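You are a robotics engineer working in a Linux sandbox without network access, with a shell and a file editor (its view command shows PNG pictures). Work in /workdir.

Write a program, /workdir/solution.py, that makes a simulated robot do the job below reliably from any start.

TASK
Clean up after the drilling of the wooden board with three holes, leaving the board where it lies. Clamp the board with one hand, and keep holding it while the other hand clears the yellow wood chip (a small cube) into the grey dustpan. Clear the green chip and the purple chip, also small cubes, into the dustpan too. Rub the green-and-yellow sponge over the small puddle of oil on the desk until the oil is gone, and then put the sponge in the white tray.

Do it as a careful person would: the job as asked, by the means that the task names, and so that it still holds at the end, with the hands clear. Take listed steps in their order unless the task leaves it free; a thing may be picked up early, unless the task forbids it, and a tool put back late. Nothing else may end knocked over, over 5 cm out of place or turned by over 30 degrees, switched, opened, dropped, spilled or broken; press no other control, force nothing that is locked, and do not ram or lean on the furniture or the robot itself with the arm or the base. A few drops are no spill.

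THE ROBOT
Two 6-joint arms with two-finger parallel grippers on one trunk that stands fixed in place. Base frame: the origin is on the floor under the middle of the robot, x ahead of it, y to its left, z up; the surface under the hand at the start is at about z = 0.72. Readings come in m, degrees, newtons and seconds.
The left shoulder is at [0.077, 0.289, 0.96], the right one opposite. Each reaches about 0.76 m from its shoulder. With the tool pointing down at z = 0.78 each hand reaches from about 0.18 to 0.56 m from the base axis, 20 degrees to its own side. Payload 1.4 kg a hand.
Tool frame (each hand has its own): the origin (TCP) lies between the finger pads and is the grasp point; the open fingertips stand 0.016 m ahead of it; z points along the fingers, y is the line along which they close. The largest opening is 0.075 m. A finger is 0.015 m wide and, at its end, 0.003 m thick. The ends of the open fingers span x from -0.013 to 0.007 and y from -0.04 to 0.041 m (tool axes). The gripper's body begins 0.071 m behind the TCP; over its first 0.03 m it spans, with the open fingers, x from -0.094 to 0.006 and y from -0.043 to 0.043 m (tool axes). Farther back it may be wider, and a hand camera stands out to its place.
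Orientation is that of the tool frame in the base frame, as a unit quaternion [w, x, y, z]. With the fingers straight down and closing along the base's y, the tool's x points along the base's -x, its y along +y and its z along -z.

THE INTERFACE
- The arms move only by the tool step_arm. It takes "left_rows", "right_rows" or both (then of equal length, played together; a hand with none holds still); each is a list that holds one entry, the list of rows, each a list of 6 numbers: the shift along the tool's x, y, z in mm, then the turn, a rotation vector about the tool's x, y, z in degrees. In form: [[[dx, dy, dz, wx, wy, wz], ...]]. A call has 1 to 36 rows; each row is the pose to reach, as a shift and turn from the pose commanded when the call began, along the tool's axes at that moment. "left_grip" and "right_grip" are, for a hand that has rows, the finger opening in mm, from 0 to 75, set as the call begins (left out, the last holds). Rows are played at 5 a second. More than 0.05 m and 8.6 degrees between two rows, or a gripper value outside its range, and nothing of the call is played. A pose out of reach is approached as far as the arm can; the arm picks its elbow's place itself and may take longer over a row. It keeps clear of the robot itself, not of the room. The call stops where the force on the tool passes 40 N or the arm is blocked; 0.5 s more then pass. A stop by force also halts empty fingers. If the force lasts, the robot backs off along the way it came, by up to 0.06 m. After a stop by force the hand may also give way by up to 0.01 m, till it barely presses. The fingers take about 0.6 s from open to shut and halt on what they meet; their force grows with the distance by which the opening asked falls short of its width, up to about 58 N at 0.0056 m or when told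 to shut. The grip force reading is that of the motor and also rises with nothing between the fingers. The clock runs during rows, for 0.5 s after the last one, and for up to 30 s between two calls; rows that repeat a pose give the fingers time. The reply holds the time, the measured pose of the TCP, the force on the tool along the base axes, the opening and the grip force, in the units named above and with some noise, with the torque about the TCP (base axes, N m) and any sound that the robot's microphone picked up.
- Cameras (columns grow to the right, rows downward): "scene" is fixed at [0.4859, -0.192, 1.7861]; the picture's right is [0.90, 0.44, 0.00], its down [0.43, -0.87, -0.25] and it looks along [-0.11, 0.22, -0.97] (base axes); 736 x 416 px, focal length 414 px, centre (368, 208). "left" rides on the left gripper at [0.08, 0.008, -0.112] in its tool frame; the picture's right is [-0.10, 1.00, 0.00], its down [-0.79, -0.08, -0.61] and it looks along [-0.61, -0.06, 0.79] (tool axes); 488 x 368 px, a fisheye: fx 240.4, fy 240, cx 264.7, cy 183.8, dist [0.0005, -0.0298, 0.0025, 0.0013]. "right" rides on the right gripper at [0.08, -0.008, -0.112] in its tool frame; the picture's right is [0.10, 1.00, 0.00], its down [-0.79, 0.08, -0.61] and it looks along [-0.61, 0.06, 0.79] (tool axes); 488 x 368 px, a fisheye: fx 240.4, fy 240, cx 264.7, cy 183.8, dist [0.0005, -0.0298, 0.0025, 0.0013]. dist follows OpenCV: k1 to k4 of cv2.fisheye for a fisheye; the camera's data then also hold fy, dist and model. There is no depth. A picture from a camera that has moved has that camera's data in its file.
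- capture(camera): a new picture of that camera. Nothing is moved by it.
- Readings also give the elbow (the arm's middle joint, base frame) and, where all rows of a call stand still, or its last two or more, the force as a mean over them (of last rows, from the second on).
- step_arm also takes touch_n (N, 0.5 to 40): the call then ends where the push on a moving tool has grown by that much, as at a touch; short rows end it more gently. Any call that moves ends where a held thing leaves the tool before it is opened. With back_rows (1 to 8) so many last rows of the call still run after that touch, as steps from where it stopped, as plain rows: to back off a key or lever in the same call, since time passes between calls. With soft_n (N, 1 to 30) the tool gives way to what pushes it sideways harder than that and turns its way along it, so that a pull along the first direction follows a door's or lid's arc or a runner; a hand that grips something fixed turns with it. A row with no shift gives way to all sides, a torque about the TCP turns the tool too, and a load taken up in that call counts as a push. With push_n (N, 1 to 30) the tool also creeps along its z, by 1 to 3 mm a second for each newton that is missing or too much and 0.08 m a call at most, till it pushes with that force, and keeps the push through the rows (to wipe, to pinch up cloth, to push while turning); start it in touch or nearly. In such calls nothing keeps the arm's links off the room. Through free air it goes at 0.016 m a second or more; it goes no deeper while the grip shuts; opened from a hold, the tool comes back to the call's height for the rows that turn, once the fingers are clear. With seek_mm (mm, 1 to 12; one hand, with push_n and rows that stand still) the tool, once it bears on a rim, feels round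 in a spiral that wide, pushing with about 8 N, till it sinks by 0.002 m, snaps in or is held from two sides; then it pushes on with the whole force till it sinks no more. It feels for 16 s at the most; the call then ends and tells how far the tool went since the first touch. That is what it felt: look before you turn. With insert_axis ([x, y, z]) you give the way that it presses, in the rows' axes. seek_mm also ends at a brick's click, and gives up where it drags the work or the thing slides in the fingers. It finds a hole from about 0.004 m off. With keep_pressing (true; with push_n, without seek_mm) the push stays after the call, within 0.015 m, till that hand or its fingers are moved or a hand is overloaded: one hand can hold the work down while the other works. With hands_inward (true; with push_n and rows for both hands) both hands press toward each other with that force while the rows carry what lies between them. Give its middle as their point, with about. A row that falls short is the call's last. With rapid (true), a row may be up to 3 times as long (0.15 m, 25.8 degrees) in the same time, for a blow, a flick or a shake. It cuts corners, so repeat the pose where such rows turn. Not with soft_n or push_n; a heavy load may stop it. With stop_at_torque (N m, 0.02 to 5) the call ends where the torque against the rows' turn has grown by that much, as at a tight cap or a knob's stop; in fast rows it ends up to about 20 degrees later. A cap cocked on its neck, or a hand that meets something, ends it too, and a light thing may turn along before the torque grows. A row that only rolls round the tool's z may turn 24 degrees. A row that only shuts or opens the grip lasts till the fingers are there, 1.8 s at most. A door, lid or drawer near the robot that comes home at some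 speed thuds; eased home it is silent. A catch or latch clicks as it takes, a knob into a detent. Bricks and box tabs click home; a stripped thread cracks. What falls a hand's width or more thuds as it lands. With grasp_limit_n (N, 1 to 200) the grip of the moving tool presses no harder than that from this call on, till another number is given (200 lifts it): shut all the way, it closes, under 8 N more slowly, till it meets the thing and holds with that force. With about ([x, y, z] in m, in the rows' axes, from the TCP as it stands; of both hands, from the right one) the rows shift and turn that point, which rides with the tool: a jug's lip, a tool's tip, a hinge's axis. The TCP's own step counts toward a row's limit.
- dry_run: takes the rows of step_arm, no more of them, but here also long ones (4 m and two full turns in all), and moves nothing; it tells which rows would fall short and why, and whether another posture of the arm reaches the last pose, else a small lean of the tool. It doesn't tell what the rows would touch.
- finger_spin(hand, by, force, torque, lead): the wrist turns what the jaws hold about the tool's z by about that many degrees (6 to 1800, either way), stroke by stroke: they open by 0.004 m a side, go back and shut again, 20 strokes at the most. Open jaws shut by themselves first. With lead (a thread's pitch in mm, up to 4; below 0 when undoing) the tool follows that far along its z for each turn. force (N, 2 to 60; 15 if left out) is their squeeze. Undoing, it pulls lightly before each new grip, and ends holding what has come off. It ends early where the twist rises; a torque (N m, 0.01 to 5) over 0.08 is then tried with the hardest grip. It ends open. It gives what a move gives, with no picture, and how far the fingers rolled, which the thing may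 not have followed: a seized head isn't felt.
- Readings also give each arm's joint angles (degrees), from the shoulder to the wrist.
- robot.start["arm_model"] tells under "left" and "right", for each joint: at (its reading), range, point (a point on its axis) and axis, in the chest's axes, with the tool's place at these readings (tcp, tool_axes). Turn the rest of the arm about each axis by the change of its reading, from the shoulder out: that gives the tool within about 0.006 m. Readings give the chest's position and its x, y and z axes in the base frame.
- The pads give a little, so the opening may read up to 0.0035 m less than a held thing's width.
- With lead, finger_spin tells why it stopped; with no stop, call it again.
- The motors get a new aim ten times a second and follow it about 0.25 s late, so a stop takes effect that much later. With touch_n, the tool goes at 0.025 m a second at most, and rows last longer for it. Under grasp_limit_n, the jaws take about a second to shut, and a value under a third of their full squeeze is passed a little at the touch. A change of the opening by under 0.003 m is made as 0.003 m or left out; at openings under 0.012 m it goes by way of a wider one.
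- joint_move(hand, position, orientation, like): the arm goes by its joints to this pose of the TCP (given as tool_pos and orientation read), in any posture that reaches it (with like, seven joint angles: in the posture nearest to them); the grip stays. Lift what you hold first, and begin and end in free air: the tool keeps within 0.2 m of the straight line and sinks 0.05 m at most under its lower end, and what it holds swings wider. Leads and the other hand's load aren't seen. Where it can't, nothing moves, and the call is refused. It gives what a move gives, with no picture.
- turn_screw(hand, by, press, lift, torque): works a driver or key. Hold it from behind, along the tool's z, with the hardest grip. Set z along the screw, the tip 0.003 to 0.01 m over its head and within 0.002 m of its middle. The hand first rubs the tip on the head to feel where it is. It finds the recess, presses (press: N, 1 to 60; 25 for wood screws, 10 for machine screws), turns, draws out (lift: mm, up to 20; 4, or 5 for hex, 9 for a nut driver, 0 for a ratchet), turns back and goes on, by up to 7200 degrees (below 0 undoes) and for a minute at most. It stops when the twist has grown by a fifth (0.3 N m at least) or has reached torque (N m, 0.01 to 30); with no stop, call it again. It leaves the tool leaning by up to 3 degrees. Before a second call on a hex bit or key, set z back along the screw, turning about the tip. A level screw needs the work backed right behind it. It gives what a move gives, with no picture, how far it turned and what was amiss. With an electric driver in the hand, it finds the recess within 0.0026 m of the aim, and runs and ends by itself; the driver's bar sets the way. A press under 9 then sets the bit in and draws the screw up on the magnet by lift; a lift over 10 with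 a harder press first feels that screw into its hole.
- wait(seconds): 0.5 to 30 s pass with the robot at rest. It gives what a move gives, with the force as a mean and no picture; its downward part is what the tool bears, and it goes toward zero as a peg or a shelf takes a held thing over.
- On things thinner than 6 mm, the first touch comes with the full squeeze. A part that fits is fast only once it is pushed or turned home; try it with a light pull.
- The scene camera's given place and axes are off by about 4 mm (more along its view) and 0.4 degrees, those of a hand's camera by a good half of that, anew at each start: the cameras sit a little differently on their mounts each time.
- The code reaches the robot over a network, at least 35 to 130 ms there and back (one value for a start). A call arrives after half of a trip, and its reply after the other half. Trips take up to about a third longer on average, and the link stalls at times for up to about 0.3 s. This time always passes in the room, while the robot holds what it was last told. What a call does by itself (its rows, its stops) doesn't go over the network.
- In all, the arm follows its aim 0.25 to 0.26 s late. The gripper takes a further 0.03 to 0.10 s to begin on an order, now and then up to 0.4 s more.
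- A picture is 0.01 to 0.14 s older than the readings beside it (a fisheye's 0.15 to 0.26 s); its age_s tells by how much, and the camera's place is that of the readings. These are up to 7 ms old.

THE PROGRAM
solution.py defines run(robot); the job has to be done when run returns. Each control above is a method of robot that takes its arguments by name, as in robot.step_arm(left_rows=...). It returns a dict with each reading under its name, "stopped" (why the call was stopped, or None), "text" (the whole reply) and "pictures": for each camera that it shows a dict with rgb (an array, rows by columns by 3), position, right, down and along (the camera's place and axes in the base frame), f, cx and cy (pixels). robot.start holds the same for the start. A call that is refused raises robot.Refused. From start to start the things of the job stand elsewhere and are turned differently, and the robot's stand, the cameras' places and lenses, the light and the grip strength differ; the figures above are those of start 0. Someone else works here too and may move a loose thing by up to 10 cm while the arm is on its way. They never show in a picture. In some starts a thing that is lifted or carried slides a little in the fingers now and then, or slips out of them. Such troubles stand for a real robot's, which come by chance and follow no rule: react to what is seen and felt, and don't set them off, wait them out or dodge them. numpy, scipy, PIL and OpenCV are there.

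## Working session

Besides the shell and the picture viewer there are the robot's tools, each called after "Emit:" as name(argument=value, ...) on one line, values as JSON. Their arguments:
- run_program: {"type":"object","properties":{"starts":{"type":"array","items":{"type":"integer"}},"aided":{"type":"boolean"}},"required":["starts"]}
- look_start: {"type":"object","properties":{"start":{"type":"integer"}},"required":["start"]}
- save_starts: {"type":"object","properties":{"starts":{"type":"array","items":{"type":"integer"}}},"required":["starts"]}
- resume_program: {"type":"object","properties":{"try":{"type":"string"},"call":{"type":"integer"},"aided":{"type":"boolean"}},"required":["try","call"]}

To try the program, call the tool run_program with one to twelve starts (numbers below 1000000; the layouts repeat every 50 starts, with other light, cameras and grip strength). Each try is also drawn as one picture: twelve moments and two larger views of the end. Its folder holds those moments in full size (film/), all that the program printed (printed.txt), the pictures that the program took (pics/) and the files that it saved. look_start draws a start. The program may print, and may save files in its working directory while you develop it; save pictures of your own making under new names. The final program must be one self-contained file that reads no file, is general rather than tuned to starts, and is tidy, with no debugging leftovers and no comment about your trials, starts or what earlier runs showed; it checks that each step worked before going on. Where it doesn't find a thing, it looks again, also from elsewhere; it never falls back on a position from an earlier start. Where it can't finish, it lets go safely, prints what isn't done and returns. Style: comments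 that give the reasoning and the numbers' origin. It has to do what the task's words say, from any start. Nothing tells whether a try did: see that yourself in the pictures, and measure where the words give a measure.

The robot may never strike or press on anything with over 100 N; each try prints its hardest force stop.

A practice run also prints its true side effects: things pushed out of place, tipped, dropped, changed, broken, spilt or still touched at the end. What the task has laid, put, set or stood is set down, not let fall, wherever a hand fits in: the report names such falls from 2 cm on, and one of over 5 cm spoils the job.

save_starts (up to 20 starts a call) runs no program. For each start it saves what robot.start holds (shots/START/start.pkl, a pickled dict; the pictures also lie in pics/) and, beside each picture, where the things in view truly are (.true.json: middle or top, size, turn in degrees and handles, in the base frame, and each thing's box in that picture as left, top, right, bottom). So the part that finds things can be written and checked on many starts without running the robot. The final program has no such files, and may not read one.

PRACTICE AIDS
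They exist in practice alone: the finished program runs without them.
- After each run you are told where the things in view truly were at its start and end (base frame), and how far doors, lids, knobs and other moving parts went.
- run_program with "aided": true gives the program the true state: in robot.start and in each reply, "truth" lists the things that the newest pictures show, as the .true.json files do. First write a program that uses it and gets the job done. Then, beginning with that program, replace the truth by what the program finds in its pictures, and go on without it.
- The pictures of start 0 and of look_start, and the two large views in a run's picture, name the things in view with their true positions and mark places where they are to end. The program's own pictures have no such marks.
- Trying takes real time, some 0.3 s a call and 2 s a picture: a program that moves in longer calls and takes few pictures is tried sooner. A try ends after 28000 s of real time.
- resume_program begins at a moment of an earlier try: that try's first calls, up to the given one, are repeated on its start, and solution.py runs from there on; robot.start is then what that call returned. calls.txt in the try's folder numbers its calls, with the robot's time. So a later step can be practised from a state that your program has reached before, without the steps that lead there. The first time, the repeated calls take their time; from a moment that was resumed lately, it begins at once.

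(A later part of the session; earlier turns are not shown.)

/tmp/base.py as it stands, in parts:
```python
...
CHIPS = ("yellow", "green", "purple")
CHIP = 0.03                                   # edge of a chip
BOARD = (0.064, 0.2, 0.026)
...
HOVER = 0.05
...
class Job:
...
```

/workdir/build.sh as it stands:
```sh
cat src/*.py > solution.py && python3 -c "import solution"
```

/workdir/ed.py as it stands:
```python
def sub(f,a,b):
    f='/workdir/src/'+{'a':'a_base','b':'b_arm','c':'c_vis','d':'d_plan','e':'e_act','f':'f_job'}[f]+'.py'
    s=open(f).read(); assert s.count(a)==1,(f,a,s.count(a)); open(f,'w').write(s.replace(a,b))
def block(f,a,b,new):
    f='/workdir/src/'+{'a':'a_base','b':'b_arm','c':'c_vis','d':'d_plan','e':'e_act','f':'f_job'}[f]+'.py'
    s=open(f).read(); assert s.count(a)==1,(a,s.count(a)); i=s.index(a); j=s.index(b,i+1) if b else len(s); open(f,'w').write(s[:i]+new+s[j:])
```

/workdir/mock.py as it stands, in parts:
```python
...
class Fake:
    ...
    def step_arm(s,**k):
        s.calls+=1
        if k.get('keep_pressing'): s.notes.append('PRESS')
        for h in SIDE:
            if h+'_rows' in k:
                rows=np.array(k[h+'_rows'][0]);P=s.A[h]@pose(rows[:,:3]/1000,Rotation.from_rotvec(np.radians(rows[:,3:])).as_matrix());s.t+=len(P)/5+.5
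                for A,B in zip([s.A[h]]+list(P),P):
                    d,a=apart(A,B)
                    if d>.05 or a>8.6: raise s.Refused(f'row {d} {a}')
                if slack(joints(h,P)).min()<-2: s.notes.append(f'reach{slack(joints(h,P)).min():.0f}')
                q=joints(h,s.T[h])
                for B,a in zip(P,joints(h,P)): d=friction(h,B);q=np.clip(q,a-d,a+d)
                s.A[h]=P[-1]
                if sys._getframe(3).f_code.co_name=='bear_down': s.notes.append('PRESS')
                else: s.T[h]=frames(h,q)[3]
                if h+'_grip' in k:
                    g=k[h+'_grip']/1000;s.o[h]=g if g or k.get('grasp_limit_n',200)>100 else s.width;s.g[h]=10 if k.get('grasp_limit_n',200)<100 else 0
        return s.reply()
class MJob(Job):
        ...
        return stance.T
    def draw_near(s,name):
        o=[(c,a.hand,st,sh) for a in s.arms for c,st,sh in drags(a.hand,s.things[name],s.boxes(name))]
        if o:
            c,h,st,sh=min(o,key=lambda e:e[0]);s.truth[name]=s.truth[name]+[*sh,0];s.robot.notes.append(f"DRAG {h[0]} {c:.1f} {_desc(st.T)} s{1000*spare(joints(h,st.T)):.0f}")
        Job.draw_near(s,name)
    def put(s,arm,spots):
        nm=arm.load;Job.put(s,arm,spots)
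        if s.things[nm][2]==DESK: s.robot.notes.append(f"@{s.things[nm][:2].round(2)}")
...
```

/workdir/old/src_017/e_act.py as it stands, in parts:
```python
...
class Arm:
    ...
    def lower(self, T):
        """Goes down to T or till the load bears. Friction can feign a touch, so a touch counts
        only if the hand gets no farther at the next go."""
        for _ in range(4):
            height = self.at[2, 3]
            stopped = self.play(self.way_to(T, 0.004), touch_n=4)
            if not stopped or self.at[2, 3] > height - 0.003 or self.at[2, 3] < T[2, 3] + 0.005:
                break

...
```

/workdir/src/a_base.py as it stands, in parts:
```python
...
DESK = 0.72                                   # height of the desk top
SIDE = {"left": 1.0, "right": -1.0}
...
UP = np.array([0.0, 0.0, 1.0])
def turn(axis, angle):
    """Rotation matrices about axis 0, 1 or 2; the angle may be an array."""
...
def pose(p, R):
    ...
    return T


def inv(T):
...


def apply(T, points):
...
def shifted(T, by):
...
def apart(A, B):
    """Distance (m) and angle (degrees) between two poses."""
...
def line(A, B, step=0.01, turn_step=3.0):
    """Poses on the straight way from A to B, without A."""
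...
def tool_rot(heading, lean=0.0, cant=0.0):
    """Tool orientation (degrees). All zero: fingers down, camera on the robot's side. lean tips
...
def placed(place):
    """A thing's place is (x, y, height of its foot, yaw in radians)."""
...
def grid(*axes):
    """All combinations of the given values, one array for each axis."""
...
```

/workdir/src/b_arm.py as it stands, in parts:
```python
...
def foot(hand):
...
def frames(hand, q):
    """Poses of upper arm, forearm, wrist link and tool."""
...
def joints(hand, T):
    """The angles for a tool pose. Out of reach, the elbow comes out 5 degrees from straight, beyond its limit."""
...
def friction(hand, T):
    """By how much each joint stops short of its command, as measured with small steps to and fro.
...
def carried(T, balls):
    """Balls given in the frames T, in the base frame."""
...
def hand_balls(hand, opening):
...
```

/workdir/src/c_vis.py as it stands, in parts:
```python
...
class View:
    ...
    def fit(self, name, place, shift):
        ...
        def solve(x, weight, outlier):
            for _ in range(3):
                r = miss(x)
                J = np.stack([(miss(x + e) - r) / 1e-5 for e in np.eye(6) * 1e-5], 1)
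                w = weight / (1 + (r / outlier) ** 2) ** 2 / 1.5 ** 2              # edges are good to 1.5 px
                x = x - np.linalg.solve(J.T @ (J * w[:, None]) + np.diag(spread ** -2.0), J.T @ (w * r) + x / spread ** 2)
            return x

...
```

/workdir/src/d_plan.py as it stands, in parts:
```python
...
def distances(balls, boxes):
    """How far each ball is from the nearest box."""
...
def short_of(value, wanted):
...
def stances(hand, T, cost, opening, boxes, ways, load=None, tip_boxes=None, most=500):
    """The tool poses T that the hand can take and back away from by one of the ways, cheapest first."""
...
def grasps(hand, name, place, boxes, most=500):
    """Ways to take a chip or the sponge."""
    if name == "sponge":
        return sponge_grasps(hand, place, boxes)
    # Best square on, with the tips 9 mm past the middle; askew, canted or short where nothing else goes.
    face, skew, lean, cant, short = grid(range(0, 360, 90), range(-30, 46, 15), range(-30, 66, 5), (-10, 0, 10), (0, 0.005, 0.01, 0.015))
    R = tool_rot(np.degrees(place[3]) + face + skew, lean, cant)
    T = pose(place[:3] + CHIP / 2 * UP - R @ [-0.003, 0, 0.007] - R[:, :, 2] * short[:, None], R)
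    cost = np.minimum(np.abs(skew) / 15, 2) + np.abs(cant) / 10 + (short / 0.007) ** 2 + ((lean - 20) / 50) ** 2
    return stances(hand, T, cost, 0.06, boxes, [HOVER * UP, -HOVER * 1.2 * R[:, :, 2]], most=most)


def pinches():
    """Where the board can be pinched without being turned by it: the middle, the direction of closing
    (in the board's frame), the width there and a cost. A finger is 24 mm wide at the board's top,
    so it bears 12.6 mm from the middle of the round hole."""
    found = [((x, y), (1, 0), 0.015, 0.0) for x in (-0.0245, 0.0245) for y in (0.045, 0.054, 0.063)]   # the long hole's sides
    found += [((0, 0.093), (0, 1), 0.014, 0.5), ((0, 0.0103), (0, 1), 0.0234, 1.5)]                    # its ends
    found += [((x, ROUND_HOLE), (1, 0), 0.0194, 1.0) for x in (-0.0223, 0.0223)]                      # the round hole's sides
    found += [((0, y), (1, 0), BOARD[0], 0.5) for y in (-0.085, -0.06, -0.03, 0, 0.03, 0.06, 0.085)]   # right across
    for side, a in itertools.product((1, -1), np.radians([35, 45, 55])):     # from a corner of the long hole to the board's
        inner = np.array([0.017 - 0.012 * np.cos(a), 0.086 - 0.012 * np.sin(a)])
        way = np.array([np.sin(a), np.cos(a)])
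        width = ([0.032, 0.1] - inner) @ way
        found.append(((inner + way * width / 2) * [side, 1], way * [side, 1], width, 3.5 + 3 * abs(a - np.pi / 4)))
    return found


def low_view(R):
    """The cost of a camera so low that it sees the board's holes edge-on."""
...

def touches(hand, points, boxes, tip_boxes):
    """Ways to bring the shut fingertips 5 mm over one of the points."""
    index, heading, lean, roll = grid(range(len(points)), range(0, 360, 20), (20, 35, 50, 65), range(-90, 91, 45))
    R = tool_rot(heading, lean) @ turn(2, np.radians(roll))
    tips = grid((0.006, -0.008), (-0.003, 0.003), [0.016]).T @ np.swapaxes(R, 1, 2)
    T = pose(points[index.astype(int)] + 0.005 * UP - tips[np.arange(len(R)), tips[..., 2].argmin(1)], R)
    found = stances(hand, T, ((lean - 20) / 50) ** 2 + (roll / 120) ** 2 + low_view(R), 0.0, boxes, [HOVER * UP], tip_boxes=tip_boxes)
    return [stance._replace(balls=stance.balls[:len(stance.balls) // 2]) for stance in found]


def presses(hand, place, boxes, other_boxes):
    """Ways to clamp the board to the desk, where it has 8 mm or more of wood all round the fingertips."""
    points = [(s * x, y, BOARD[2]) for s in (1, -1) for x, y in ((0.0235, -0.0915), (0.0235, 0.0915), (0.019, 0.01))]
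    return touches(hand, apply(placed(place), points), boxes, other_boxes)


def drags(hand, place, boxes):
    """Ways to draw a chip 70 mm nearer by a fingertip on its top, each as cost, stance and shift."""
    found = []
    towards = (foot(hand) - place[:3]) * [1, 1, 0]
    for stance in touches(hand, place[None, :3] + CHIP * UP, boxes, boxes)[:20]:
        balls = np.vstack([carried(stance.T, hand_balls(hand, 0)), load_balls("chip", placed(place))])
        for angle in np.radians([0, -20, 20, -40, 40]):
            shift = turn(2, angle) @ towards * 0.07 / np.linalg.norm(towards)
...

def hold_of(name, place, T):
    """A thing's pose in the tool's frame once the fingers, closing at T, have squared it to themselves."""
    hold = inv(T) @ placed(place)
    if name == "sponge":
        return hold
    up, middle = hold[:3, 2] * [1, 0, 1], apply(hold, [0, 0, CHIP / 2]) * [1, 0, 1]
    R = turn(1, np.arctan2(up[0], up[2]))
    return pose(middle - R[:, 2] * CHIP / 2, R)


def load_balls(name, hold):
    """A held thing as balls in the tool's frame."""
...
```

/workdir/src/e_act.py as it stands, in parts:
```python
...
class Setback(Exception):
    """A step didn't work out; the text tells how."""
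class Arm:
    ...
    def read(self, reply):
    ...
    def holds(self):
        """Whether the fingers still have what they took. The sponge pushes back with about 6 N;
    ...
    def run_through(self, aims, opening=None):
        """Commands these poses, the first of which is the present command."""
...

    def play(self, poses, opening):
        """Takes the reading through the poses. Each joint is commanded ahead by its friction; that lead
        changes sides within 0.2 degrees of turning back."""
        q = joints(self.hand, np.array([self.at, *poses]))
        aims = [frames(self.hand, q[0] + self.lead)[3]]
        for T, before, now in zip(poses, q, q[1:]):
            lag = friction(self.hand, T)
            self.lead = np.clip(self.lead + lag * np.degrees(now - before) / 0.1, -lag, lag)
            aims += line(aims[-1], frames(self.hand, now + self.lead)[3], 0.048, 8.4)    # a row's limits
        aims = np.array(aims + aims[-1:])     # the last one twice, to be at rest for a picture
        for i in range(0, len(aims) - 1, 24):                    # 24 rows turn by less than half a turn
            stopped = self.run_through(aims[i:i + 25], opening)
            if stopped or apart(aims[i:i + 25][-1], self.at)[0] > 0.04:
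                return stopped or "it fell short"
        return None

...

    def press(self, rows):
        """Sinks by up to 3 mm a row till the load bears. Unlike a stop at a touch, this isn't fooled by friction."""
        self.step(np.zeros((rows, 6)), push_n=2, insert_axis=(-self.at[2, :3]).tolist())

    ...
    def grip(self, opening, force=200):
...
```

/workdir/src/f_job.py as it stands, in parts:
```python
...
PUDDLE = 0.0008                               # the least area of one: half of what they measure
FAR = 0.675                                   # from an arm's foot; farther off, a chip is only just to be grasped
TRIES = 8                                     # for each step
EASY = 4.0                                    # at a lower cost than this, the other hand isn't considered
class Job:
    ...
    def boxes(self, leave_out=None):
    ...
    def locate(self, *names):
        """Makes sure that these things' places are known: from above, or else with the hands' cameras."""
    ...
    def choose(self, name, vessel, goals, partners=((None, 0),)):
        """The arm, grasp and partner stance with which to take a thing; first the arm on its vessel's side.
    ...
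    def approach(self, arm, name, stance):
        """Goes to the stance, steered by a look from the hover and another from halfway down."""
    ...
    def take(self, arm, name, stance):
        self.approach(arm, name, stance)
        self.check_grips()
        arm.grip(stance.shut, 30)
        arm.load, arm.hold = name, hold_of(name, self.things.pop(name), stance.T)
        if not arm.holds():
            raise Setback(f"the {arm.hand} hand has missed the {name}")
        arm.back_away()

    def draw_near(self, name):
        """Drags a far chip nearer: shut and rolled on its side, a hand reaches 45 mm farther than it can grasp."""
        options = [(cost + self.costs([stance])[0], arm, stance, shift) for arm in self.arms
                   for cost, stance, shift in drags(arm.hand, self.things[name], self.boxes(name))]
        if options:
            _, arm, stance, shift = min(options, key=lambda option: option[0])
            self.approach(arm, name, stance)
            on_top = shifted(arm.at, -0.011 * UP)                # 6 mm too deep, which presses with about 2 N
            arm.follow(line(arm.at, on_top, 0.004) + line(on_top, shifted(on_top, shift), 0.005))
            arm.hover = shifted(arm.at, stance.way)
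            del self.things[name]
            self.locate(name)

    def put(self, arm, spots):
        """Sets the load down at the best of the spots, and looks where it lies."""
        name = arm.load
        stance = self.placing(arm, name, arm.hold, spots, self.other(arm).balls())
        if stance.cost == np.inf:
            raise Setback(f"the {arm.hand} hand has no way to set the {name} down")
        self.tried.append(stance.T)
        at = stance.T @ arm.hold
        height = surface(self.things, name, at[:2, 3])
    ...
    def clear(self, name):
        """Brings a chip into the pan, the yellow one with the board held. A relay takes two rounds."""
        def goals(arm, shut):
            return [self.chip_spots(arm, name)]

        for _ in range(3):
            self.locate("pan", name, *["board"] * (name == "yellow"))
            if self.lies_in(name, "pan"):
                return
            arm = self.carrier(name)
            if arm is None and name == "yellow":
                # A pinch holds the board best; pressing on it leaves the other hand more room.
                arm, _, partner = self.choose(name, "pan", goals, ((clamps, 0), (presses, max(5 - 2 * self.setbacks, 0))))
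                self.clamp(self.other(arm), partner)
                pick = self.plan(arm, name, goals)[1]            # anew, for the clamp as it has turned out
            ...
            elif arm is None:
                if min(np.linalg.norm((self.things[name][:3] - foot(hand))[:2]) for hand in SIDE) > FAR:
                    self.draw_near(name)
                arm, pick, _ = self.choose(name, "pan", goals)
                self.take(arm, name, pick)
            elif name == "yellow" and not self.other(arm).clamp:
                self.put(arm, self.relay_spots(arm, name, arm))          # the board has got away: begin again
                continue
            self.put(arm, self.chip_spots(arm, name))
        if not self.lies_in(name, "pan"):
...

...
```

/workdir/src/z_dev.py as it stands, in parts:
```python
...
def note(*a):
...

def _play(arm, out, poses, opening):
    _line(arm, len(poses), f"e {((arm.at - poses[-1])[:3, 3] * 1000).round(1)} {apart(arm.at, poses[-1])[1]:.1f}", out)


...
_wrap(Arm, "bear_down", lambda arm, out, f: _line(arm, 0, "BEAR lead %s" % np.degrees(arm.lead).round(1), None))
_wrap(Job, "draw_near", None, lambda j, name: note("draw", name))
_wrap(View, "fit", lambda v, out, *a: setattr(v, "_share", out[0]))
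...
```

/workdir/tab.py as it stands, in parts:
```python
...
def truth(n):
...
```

View /workdir/v/a.png

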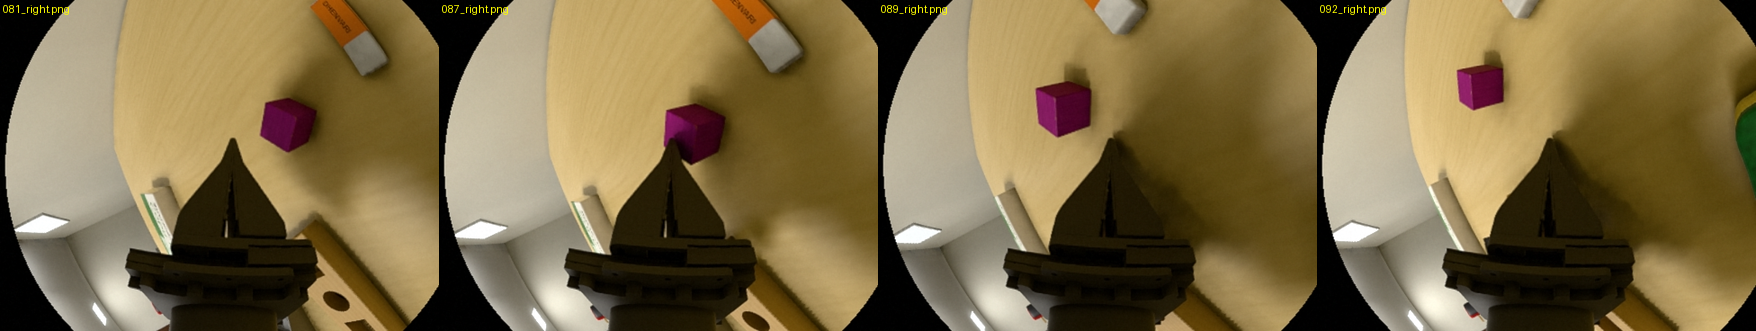

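```bash
cd /workdir; cat > e1.py <<'EOF'
from ed import *
block('d','def touches(','def hold_of(','''def presses(hand, place, boxes, other_boxes):
    """Ways to clamp the board to the desk with shut fingers, at points that have 8 mm or more
    of wood all round. The fingertips halt 5 mm over them."""
    points = np.array([(s * x, y, BOARD[2] + 0.005) for s in (1, -1) for x, y in ((0.0235, -0.0915), (0.0235, 0.0915), (0.019, 0.01))])
    index, heading, lean, roll = grid(range(len(points)), range(0, 360, 20), (20, 35, 50, 65), range(-90, 91, 45))
    R = tool_rot(heading, lean) @ turn(2, np.radians(roll))
    tips = grid((0.006, -0.008), (-0.003, 0.003), [0.016]).T @ np.swapaxes(R, 1, 2)
    T = pose(apply(placed(place), points[index.astype(int)]) - tips[np.arange(len(R)), tips[..., 2].argmin(1)], R)
    found = stances(hand, T, ((lean - 20) / 50) ** 2 + (roll / 120) ** 2 + low_view(R), 0.0, boxes, [HOVER * UP], tip_boxes=other_boxes)
    return [stance._replace(balls=stance.balls[:len(stance.balls) // 2]) for stance in found]     # without the hover's


''')
block('d','    # Best square on, with','def pinches(','''    # Best square on, with the tips 9 mm past the middle; askew, canted or short where nothing else goes.
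    # At 15 degrees askew the chip turns square, at 45 it is held by two edges; in between it may spring out.
    shorts = np.arange(0, 0.021 if place[2] == DESK else 0.016, 0.005)
    options = grid(range(0, 360, 90), (-15, -8, 0, 8, 15, 45), range(-30, 66, 5), (-10, 0, 10), shorts)
    face, skew, lean, cant, short = options[:, (options[1] < 45) | (options[4] < 0.006)]
    R = tool_rot(np.degrees(place[3]) + face + skew, lean, cant)
    T = pose(place[:3] + CHIP / 2 * UP - R @ [-0.003, 0, 0.007] - R[:, :, 2] * short[:, None], R)
    cost = np.minimum((skew / 15) ** 2, 3) + np.abs(cant) / 10 + (short / 0.008) ** 2 + ((lean - 20) / 50) ** 2
    return stances(hand, T, cost, 0.06, boxes, [HOVER * UP, -HOVER * 1.2 * R[:, :, 2]], most=most)


def slide(hand, place, stance, boxes):
    """The shift by which to draw a chip nearer along the desk, if the stance gets only its near half; else None."""
    if place[2] != DESK or apply(inv(stance.T), place[:3] + CHIP / 2 * UP)[2] < 0.016:
        return None
    towards = (foot(hand) - place[:3]) * [1, 1, 0]
    angle, length = grid(np.radians([0, -20, 20, -40, 40]), (0.06, 0.04, 0.025))
    shifts = turn(2, angle) @ towards * length[:, None] / np.linalg.norm(towards)
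    balls = np.vstack([carried(stance.T, hand_balls(hand, stance.opening)), load_balls("chip", placed(place))])
    room = distances(balls + np.pad(np.linspace(shifts / 4, shifts, 4), ((0, 0), (0, 0), (0, 1)))[:, :, None], boxes[1:]).min((0, 2))
    best = (short_of(room, 0.03) - 10 * length * np.cos(angle)).argmin()
    return shifts[best] + 0.003 * UP if room[best] > 0.005 else None


''')
block('f','    def draw_near(self','    def put(self','''    def draw_near(self, arm, name, stance, shift):
        """Slides a far chip over the desk. Lifted in so slight a grip, it might fall."""
        self.approach(arm, name, stance)
        arm.grip(0, 20)
        arm.follow(line(arm.at, shifted(arm.at, shift), 0.006))
        arm.hover = shifted(arm.at, HOVER * UP)
        arm.grip(arm.spread)
        del self.things[name]

''')
sub('f','''                if min(np.linalg.norm((self.things[name][:3] - foot(hand))[:2]) for hand in SIDE) > FAR:
                    self.draw_near(name)
                arm, pick, _ = self.choose(name, "pan", goals)
''','''                arm, pick, _ = self.choose(name, "pan", goals)
                shift = slide(arm.hand, self.things[name], pick, self.boxes(name))
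                if shift is not None:
                    self.draw_near(arm, name, pick, shift)
                    continue
''')
sub('f','''        for _ in range(3):
            self.locate("pan", name''','''        for _ in range(4):
            self.locate("pan", name''')
sub('f','the yellow one with the board held. A relay takes two rounds.','the yellow one with the board held. Drawing it near and a relay take a round each.')
block('f','FAR = 0.675','TRIES = 8','')
sub('f','''        arm.grip(stance.shut, 30)
''','''        arm.grip(stance.shut, 30)
        if name in CHIPS and 0.033 < arm.opening < 0.0405:       # neither by two faces (30 mm) nor by two edges (42 mm)
            raise Setback(f"the {name} chip sits askew in the {arm.hand} hand")
''')
block('e','    def play(self','    def press(self','''    def play(self, poses, opening, gain):
        """Takes the reading through the poses. Each joint is commanded ahead by its friction; that lead
        changes sides within 0.2 degrees of turning back, and the gain is the share of that change which is made."""
        q = joints(self.hand, np.array([self.at, *poses]))
        ahead = self.lead
        aims = [frames(self.hand, q[0] + ahead)[3]]
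        for T, before, now in zip(poses, q, q[1:]):
            lag = friction(self.hand, T)
            self.lead = np.clip(self.lead + lag * np.degrees(now - before) / 0.1, -lag, lag)
            aims += line(aims[-1], frames(self.hand, now + ahead + gain * (self.lead - ahead))[3], 0.048, 8.4)    # a row's limits
        aims = np.array(aims + aims[-1:])     # the last one twice, to be at rest for a picture
        for i in range(0, len(aims) - 1, 24):                    # 24 rows turn by less than half a turn
            stopped = self.run_through(aims[i:i + 25], opening)
            if stopped or apart(aims[i:i + 25][-1], self.at)[0] > 0.04:
                return stopped or "it fell short"
        return None

    def follow(self, poses, opening=None, gain=1.0):
        for _ in range(5):
            stopped = self.play(poses, opening, gain)
            if self.load and not self.holds():
                raise Setback(f"the {self.hand} hand has lost the {self.load}")
            if not stopped:
                return
            if "left the tool" not in stopped:                   # the soft sponge sets that stop off while it is held
                break
            nearest = np.argmin([apart(T, self.at)[0] for T in poses])
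            poses = poses[min(nearest + 1, len(poses) - 1):]
        raise Setback(f"the {self.hand} arm was stopped: {stopped}")

    def settle(self, T, within=0.002):
        """Goes straight to T, and takes up what is left if that is more than wanted. The gain falls,
        since too little lead is made good by the next step, whereas too much swings to and fro."""
        for leeway, gain in zip(np.maximum(within, (0.002, 0.003, 0.004, 0.005)), (1, 0.85, 0.7, 0.7)):
            distance, angle = apart(self.at, T)
            if distance > leeway or angle > 500 * leeway:
                self.follow(line(self.at, T, 0.012), gain=gain)

''')
s=open('src/z_dev.py').read().replace("def _play(arm, out, poses, opening):","def _play(arm, out, poses, opening, gain):").replace('lambda j, name: note("draw", name)','lambda j, arm, name, st, shift: note("draw", name, shift.round(3))')
open('src/z_dev.py','w').write(s)
s=open('mock.py').read()
i=s.index("    def draw_near(s,name):");j=s.index("    def put(s,arm,spots):")
s=s[:i]+"""    def draw_near(s,arm,name,st,sh):
        s.truth[name]=s.truth[name]+[*sh[:2],0,0];s.robot.notes.append(f"DRAW {1000*np.linalg.norm(sh):.0f}")
        Job.draw_near(s,arm,name,st,sh)
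"""+s[j:]
s=s.replace("                else: s.T[h]=frames(h,q)[3]\n","                elif rows.any(): s.T[h]=frames(h,q)[3]\n")
open('mock.py','w').write(s)
EOF
python3 e1.py; sh build.sh; export OMP_NUM_THREADS=1 OPENBLAS_NUM_THREADS=1; timeout 570 python3 mock.py $(seq 0 2 49) > v/m1.txt 2>&1 & timeout 570 python3 mock.py $(seq 1 2 49) > v/m2.txt 2>&1; wait; cat v/m1.txt v/m2.txt | sort -n | sed -e 's/| l:gre [01]\.[0-9] //; s/| r:spo [12]\.[0-9] //; s/| l:pur [01]\.[0-9] //; s/| route0.042! [0-9]s //g' | cut -c1-260
```

```text
0 l:yel 2.8 gap48 | ok  3s
1 l:yel 0.8 gap57 | ok  3s
2 l:yel 8.5 h+2 l60 s26 gap18 | l:pur 4.2 h-30 l45 s18 | r:pur 2.4 | @[ 0.3  -0.18] | ok ['purple'] 8s
3 l:yel inf | l:yel 3.8 h-29 l50 s80 gap36 | PRESS | l:pur 4.8 h-42 l50 s29 | r:pur 2.5 | @[0.39 0.12] | ok ['purple'] 11s
4 l:yel 4.8 h-36 l45 s252 gap66 | ok  2s
5 l:yel 1.0 gap55 | l:pur 2.2 | ok  3s
6 l:yel 11.8 h-47 l60 c10 s63 gap19 | l:yel 3.8 h-54 l50 s29 gap36 | PRESS | r:spo 3.8 h-1 l5 s88 | ok  10s
7 l:yel 5.4 h-38 l50 s143 gap63 | ok  3s
8 l:yel 1.3 gap58 | ok  3s
9 l:yel 0.8 gap56 | l:pur 2.1 | r:spo 4.4 h+47 l20 s66 | l:spo inf | ok  4s
10 l:yel 1.3 gap59 | l:pur 4.7 h-8 l40 c-10 s11 | r:pur 1.3 | ok  5s
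11 l:yel 1.1 gap60 | l:pur 4.1 h-10 l40 s13 | r:pur 3.3 h+57 l35 s20 | @[ 0.42 -0.03] | ok ['purple'] 6s
12 l:yel 13.5 h-84 l60 s23 gap26 | l:yel 4.8 h-84 l60 s23 gap55 | PRESS | l:pur 6.0 h-32 l50 s14 | r:pur 4.0 h+21 l40 s10 | @[ 0.45 -0.09] | ok ['purple'] 10s
13 l:yel 1.6 gap52 | l:pur inf | r:pur 8.8 h+32 l55 c-10 s8 | DRAW 60 | l:pur 6.6 h-50 l50 c10 s10 | r:pur 1.5 | r:spo 3.9 h+93 l30 s11 | ok  7s
14 l:yel 0.9 gap55 | r:spo 3.5 h+71 l50 s24 | ok  4s
15 l:yel 0.8 gap57 | r:spo inf | l:spo inf | Setback: no hand has a way to take the sponge to the tray | r:spo inf | l:spo inf | Setback: no hand has a way to take the sponge to the tray | r:spo inf | l:spo inf | Setback: no hand has a way to take the sponge t
16 l:yel 0.9 gap55 | l:pur 6.0 h-3 l40 c-10 s6 | r:pur 3.0 | @[ 0.57 -0.03] | ok ['purple'] 6s
17 l:yel 0.8 gap57 | ok  4s
18 l:yel 5.5 h-35 l50 s160 gap62 | ok  2s
19 l:yel 1.3 gap62 | l:pur 9.4 h-35 l45 s6 | r:pur 2.8 | @[0.45 0.  ] | ok ['purple'] 7s
20 l:yel 7.6 h-18 l55 s154 gap45 | l:gre 2.2 | l:pur 2.3 | ok  3s
21 l:yel 1.0 gap55 | ok  3s
22 l:yel 13.4 h-40 l65 s10 gap41 | l:yel 10.6 h-32 l65 s11 gap63 | l:pur 4.0 h+19 l50 s21 | r:spo 5.3 h+32 l35 s35 | l:spo inf | @[ 0.57 -0.  ] | ok ['sponge'] 3s
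23 l:yel 2.9 gap47 | ok  3s
24 l:yel 1.2 gap62 | l:pur 6.0 h-65 l50 c10 s8 | r:pur 12.0 h+41 l45 c-10 s6 | ok  4s
25 l:yel inf | l:yel 5.6 h-39 l55 s21 gap49 | PRESS | l:pur 4.8 h-10 l50 c-10 s15 | r:pur 2.9 | @[ 0.45 -0.06] | r:spo 5.3 h+33 l35 s45 | l:spo inf | @[ 0.48 -0.06] | ok ['purple', 'sponge'] 7s
26 l:yel 2.9 gap55 | ok  3s
27 l:yel 13.0 h-46 l45 s86 gap52 | l:yel 2.4 gap46 | PRESS | l:pur 9.7 h-41 l55 c10 s8 | r:pur inf | DRAW 60 | l:pur 3.1 h-33 l50 s23 | ok  4s
28 l:yel inf | l:yel 3.4 h-57 l50 s118 gap38 | PRESS | l:pur 4.5 h-43 l45 s10 | r:pur 2.3 | ok  9s
29 l:yel 2.2 gap52 | r:spo 5.6 h-38 l35 s52 | l:spo inf | @[ 0.51 -0.15] | ok ['sponge'] 3s
30 l:yel inf | l:yel 3.4 h-43 l45 s42 gap37 | PRESS | l:pur inf | r:pur 3.3 h+43 l50 s29 | @[0.42 0.09] | r:spo 5.4 h-40 l35 s54 | l:spo inf | @[0.42 0.12] | ok ['purple', 'sponge'] 11s
31 l:yel 7.6 h-42 l55 s74 gap51 | ok  2s
32 l:yel 2.8 gap48 | l:pur 4.4 h-45 l35 s19 | r:pur 4.5 h+82 l30 c-10 s23 | ok  5s
33 l:yel 5.3 h-63 l45 s112 gap64 | l:pur 3.5 h+10 l50 s17 | ok  2s
34 l:yel 1.3 gap59 | l:pur 2.3 | ok  3s
35 l:yel 12.4 h-27 l60 s104 gap19 14s | l:yel 3.3 h-42 l45 s72 gap37 | PRESS | ok  20s
36 l:yel 4.6 h-46 l45 s192 gap67 | l:pur 7.0 h-19 l45 c-10 s27 | r:pur 10.5 h+11 l40 c10 s16 | ok  4s
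37 l:yel 6.7 h-39 l60 s14 gap39 | ok  2s
38 l:yel 1.6 gap59 | l:pur 2.7 | ok  2s
39 l:yel inf | l:yel 3.3 h-42 l45 s91 gap37 | PRESS | l:pur 7.7 h-19 l50 c-10 s6 | r:pur 9.2 h+41 l50 c-10 s13 | ok  7s
40 l:yel 12.1 h-112 l30 c10 s33 gap28 | l:yel 3.5 h-37 l50 s131 gap37 | PRESS | ok  6s
41 l:yel 2.1 gap49 | ok  3s
42 l:yel 1.0 gap55 | ok  3s
43 l:yel 2.5 gap62 | l:pur 8.8 h-11 l55 s7 | r:pur inf | DRAW 60 | l:pur 2.1 | ok  3s
44 l:yel inf | l:yel 3.4 h-55 l40 s84 gap35 | PRESS | l:pur 5.4 h-12 l30 s9 | r:pur inf | DRAW 60 | ok  5s
45 l:yel 3.8 h+1 l55 s24 gap43 | ok  3s
46 l:yel 1.2 gap60 | l:gre 2.0 | l:pur 5.5 h-51 l50 s20 | r:pur 1.0 | ok  4s
47 l:yel 0.8 gap57 | l:pur 2.2 | ok  3s
48 l:yel 4.9 h-44 l50 s136 gap71 | ok  2s
49 l:yel 5.4 h-46 l60 s21 gap38 | l:pur 10.2 h-9 l55 c-10 s22 | r:pur 3.7 h+21 l35 s20 | @[0.39 0.06] | ok ['purple'] 4s
```

```bash
cd /workdir && ls && wc -l src/*.py && cat src/a_base.py src/b_arm.py
```

```text
build.sh
dev.py
e1.py
ed.py
exp1.py
exp2.py
exp3.py
exp4.py
exp5.py
exp6.py
exp7.py
exp8.py
kin0.py
log.txt
mock.py
mont.py
old
pics
runs
shots
solution.py
src
start0
t1.py
t10.py
t11.py
t12.py
t13.py
t14.py
t15.py
t16.py
t17.py
t18.py
t19.py
t2.py
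t20.py
t21.py
t22.py
t23.py
t24.py
t25.py
t26.py
t27.py
t28.py
t29.py
t3.py
t30.py
t31.py
t32.py
t33.py
t34.py
t35.py
t36.py
t37.py
t38.py
t39.py
t4.py
t40.py
t41.py
t42.py
t43.py
t44.py
t45.py
t46.py
t5.py
t6.py
t7.py
t8.py
t9.py
tab.py
v
   80 src/a_base.py
  110 src/b_arm.py
  393 src/c_vis.py
  364 src/d_plan.py
  119 src/e_act.py
  544 src/f_job.py
  114 src/z_dev.py
 1724 total
import collections
import functools
import itertools

import cv2
import numpy as np
from scipy.spatial.transform import Rotation

# ---------------------------------------------------------------- geometry

DESK = 0.72                                   # height of the desk top
SIDE = {"left": 1.0, "right": -1.0}
OTHER = {"left": "right", "right": "left"}
UP = np.array([0.0, 0.0, 1.0])


def turn(axis, angle):
    """Rotation matrices about axis 0, 1 or 2; the angle may be an array."""
    angle = np.asarray(angle, float)
    i, j = (axis + 1) % 3, (axis + 2) % 3
    R = np.zeros(angle.shape + (3, 3))
    R[..., axis, axis] = 1
    R[..., i, i] = R[..., j, j] = np.cos(angle)
    R[..., j, i] = np.sin(angle)
    R[..., i, j] = -np.sin(angle)
    return R


def pose(p, R):
    p = np.asarray(p, float)
    T = np.zeros(np.broadcast_shapes(p.shape[:-1], R.shape[:-2]) + (4, 4))
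    T[..., :3, :3], T[..., :3, 3], T[..., 3, 3] = R, p, 1
    return T


def inv(T):
    return pose(-T[:3, :3].T @ T[:3, 3], T[:3, :3].T)


def apply(T, points):
    return np.asarray(points, float) @ T[:3, :3].T + T[:3, 3]


def shifted(T, by):
    return pose(T[..., :3, 3] + by, T[..., :3, :3])


def rotvec(R):
    return Rotation.from_matrix(R).as_rotvec()


def apart(A, B):
    """Distance (m) and angle (degrees) between two poses."""
    return np.linalg.norm(A[:3, 3] - B[:3, 3]), np.degrees(np.linalg.norm(rotvec(A[:3, :3].T @ B[:3, :3])))


def line(A, B, step=0.01, turn_step=3.0):
    """Poses on the straight way from A to B, without A."""
    distance, angle = apart(A, B)
    n = max(1, int(np.ceil(max(distance / step, angle / turn_step))))
    s = np.arange(1, n + 1)[:, None] / n
    R = A[:3, :3] @ Rotation.from_rotvec(s * rotvec(A[:3, :3].T @ B[:3, :3])).as_matrix()
    return list(pose(A[:3, 3] + s * (B[:3, 3] - A[:3, 3]), R))


def tool_rot(heading, lean=0.0, cant=0.0):
    """Tool orientation (degrees). All zero: fingers down, camera on the robot's side. lean tips
    the fingers towards the heading, which lowers the camera; cant tips the line of closing."""
    heading, lean, cant = np.radians(heading), np.radians(lean), np.radians(cant)
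    return turn(2, heading) @ turn(0, cant) @ turn(1, -lean) @ np.diag([-1.0, 1.0, -1.0])


def placed(place):
    """A thing's place is (x, y, height of its foot, yaw in radians)."""
    return pose(place[:3], turn(2, place[3]))


def grid(*axes):
    """All combinations of the given values, one array for each axis."""
    return np.array(list(itertools.product(*axes)), float).T


# ---------------------------------------------------------------- the arm
# Link lengths (m) and joint ranges as robot.start["arm_model"] gives them. The six angles are:
# swivel, shoulder, elbow, wrist pitch, wrist yaw, roll.

UPPER, FORE, WRIST = 0.264, np.array([0.245, 0, 0.06]), 0.074
HAND = np.array([0.1663, 0, -0.044])          # from the wrist to the TCP
FLANGE = np.array([[0.0, 0, 1], [0, 1, 0], [-1, 0, 0]])
# Some degrees inside the stops. The elbow keeps 11 degrees from straight: nearer, the hand can't be steered.
LIMIT = np.radians([[-140, -85, 25, -85, -80, -114], [140, 115, 170, 85, 80, 114]])


def foot(hand):
    return np.array([0.06, 0.3 * SIDE[hand], 0.96])


def frames(hand, q):
    """Poses of upper arm, forearm, wrist link and tool."""
    q = np.moveaxis(np.asarray(q, float), -1, 0)
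    R1 = turn(2, q[0])
    R2 = R1 @ turn(1, q[1])
    R3 = R2 @ turn(1, q[2] - np.pi / 2)
    R4 = R3 @ turn(1, q[3])
    R6 = R4 @ turn(2, q[4]) @ turn(0, q[5])
    shoulder = foot(hand) + R1 @ [0.02, 0, 0]
    elbow = shoulder + R2 @ [0, 0, UPPER]
    wrist = elbow + R3 @ FORE
    return pose(shoulder, R2), pose(elbow, R3), pose(wrist, R4), pose(wrist + R4 @ [WRIST, 0, 0] + R6 @ HAND, R6 @ FLANGE)


def joints(hand, T):
    """The angles for a tool pose. Out of reach, the elbow comes out 5 degrees from straight, beyond its limit."""
    R6 = T[..., :3, :3] @ FLANGE.T
    w = T[..., :3, 3] - R6 @ HAND - foot(hand)
    swivel = np.arctan2(w[..., 1], w[..., 0])
    M = turn(2, -swivel) @ R6
    pitch = np.arctan2(-M[..., 2, 0], M[..., 0, 0])
    r = np.hypot(w[..., 0], w[..., 1]) - 0.02 - WRIST * np.cos(pitch)
    z = w[..., 2] + WRIST * np.sin(pitch)
    fore = np.linalg.norm(FORE)
    bend = np.arccos(np.clip((r * r + z * z - UPPER ** 2 - fore ** 2) / (2 * UPPER * fore), -1, 0.996))
    shoulder = np.arctan2(r, z) - np.arctan2(fore * np.sin(bend), UPPER + fore * np.cos(bend))
    elbow = bend + np.arctan2(FORE[2], FORE[0])
    return np.stack([swivel, shoulder, elbow, pitch - (shoulder + elbow - np.pi / 2),
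                     np.arcsin(np.clip(M[..., 1, 0], -1, 1)), np.arctan2(-M[..., 1, 2], M[..., 1, 1])], -1)


def slack(q):
    """Degrees from the nearest end of a joint's range; below 0 the pose is out of reach."""
    return np.degrees(np.minimum(q - LIMIT[0], LIMIT[1] - q).min(-1))


def spare(q):
    """How much farther the arm could reach, in m."""
    return (UPPER + np.linalg.norm(FORE)) * (1 - np.cos((q[..., 2] - np.arctan2(FORE[2], FORE[0])) / 2))


def friction(hand, T):
    """By how much each joint stops short of its command, as measured with small steps to and fro.
    The shoulder's share grows with the reach."""
    return np.radians([0.2, 0.2 + 1.07 * np.linalg.norm(T[:2, 3] - foot(hand)[:2]), 0.25, 0.2, 0.25, 0.3])


def push_lead(hand, q, force):
    """By how much each joint has to be commanded ahead for the TCP to push straight down with this force.
    The stiffnesses (N m per radian) come from the force readings against a known lead."""
    height = frames(hand, q + 1e-4 * np.eye(7, 6))[3][:, 2, 3]
    return force * (height[6] - height[:6]) / 1e-4 / np.array([80, 80, 80, 10, 10, 10])


# The arm's bulk as balls (x, y, z, radius) in the frames above, after the gripper's given
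# measures and the arm's outline in the pictures. The first three of a finger are its tip.
FINGER = np.array([[-0.003, 0.002, 0.009, 0.007], [0, 0.003, -0.003, 0.007], [-0.015, 0.003, -0.003, 0.007]]
                  + [[x, 0.006, -0.018, 0.009] for x in (-0.002, -0.019, -0.035)]
                  + [[x, 0.009, -0.036, 0.012] for x in (-0.005, -0.028, -0.051)]
                  + [[x, 0.012, -0.056, 0.014] for x in (-0.006, -0.032, -0.058, -0.083)])
BODY = ([[x, y, -0.074, 0.017] for x in (-0.009, -0.044, -0.079) for y in (-0.032, 0, 0.032)]
        + [[-0.044, 0, z, 0.033] for z in (-0.1, -0.125, -0.15, -0.175)] + [[-0.085, 0, -0.098, 0.018]]
        + [[x, 0, -0.116, 0.009] for x in (0, 0.02, 0.04, 0.06)])                # the camera's stalk
LINKS = (np.array([[0, 0, z, 0.045] for z in (0, 0.06, 0.12, 0.18)]),
         np.array([[0, 0, 0, 0.055], [0.01, 0, 0.05, 0.05]] + [[x, 0, 0.04, 0.05] for x in (0.06, 0.11, 0.16, 0.205)]),
         np.array([[0, 0, 0, 0.048], [0.04, 0, 0.02, 0.036], [0.074, 0, 0.058, 0.044]]))


def carried(T, balls):
    """Balls given in the frames T, in the base frame."""
    P = balls[:, :3] @ np.swapaxes(T[..., :3, :3], -1, -2) + T[..., None, :3, 3]
    return np.concatenate([P, np.broadcast_to(balls[:, 3:], P.shape[:-1] + (1,))], -1)


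def hand_balls(hand, opening):
    finger = FINGER + [0, opening / 2, 0, 0]
    return np.vstack([finger, finger * [1, -1, 1, 1], BODY, [0.087, 0.008 * SIDE[hand], -0.121, 0.017]])


def arm_balls(hand, q, tool_balls):
    parts = [carried(T, balls) for T, balls in zip(frames(hand, q), LINKS + (tool_balls,))]
    return np.concatenate(parts[::-1], -2)


def gaps(A, B):
    """The free room between each of the n arms A and each of the m arms B, as an n by m array."""
    A, b = A.astype(np.float32), B.astype(np.float32).reshape(-1, 4)
    squares = (b[:, :3] ** 2).sum(1)
    out = np.empty((len(A), len(B)))
    for i, a in enumerate(A):
        d = np.sqrt(np.maximum((a[:, :3] ** 2).sum(1)[:, None] + squares - 2 * a[:, :3] @ b[:, :3].T, 0))
        out[i] = ((d - a[:, 3:]).min(0) - b[:, 3]).reshape(len(B), -1).min(1)
    return out
```

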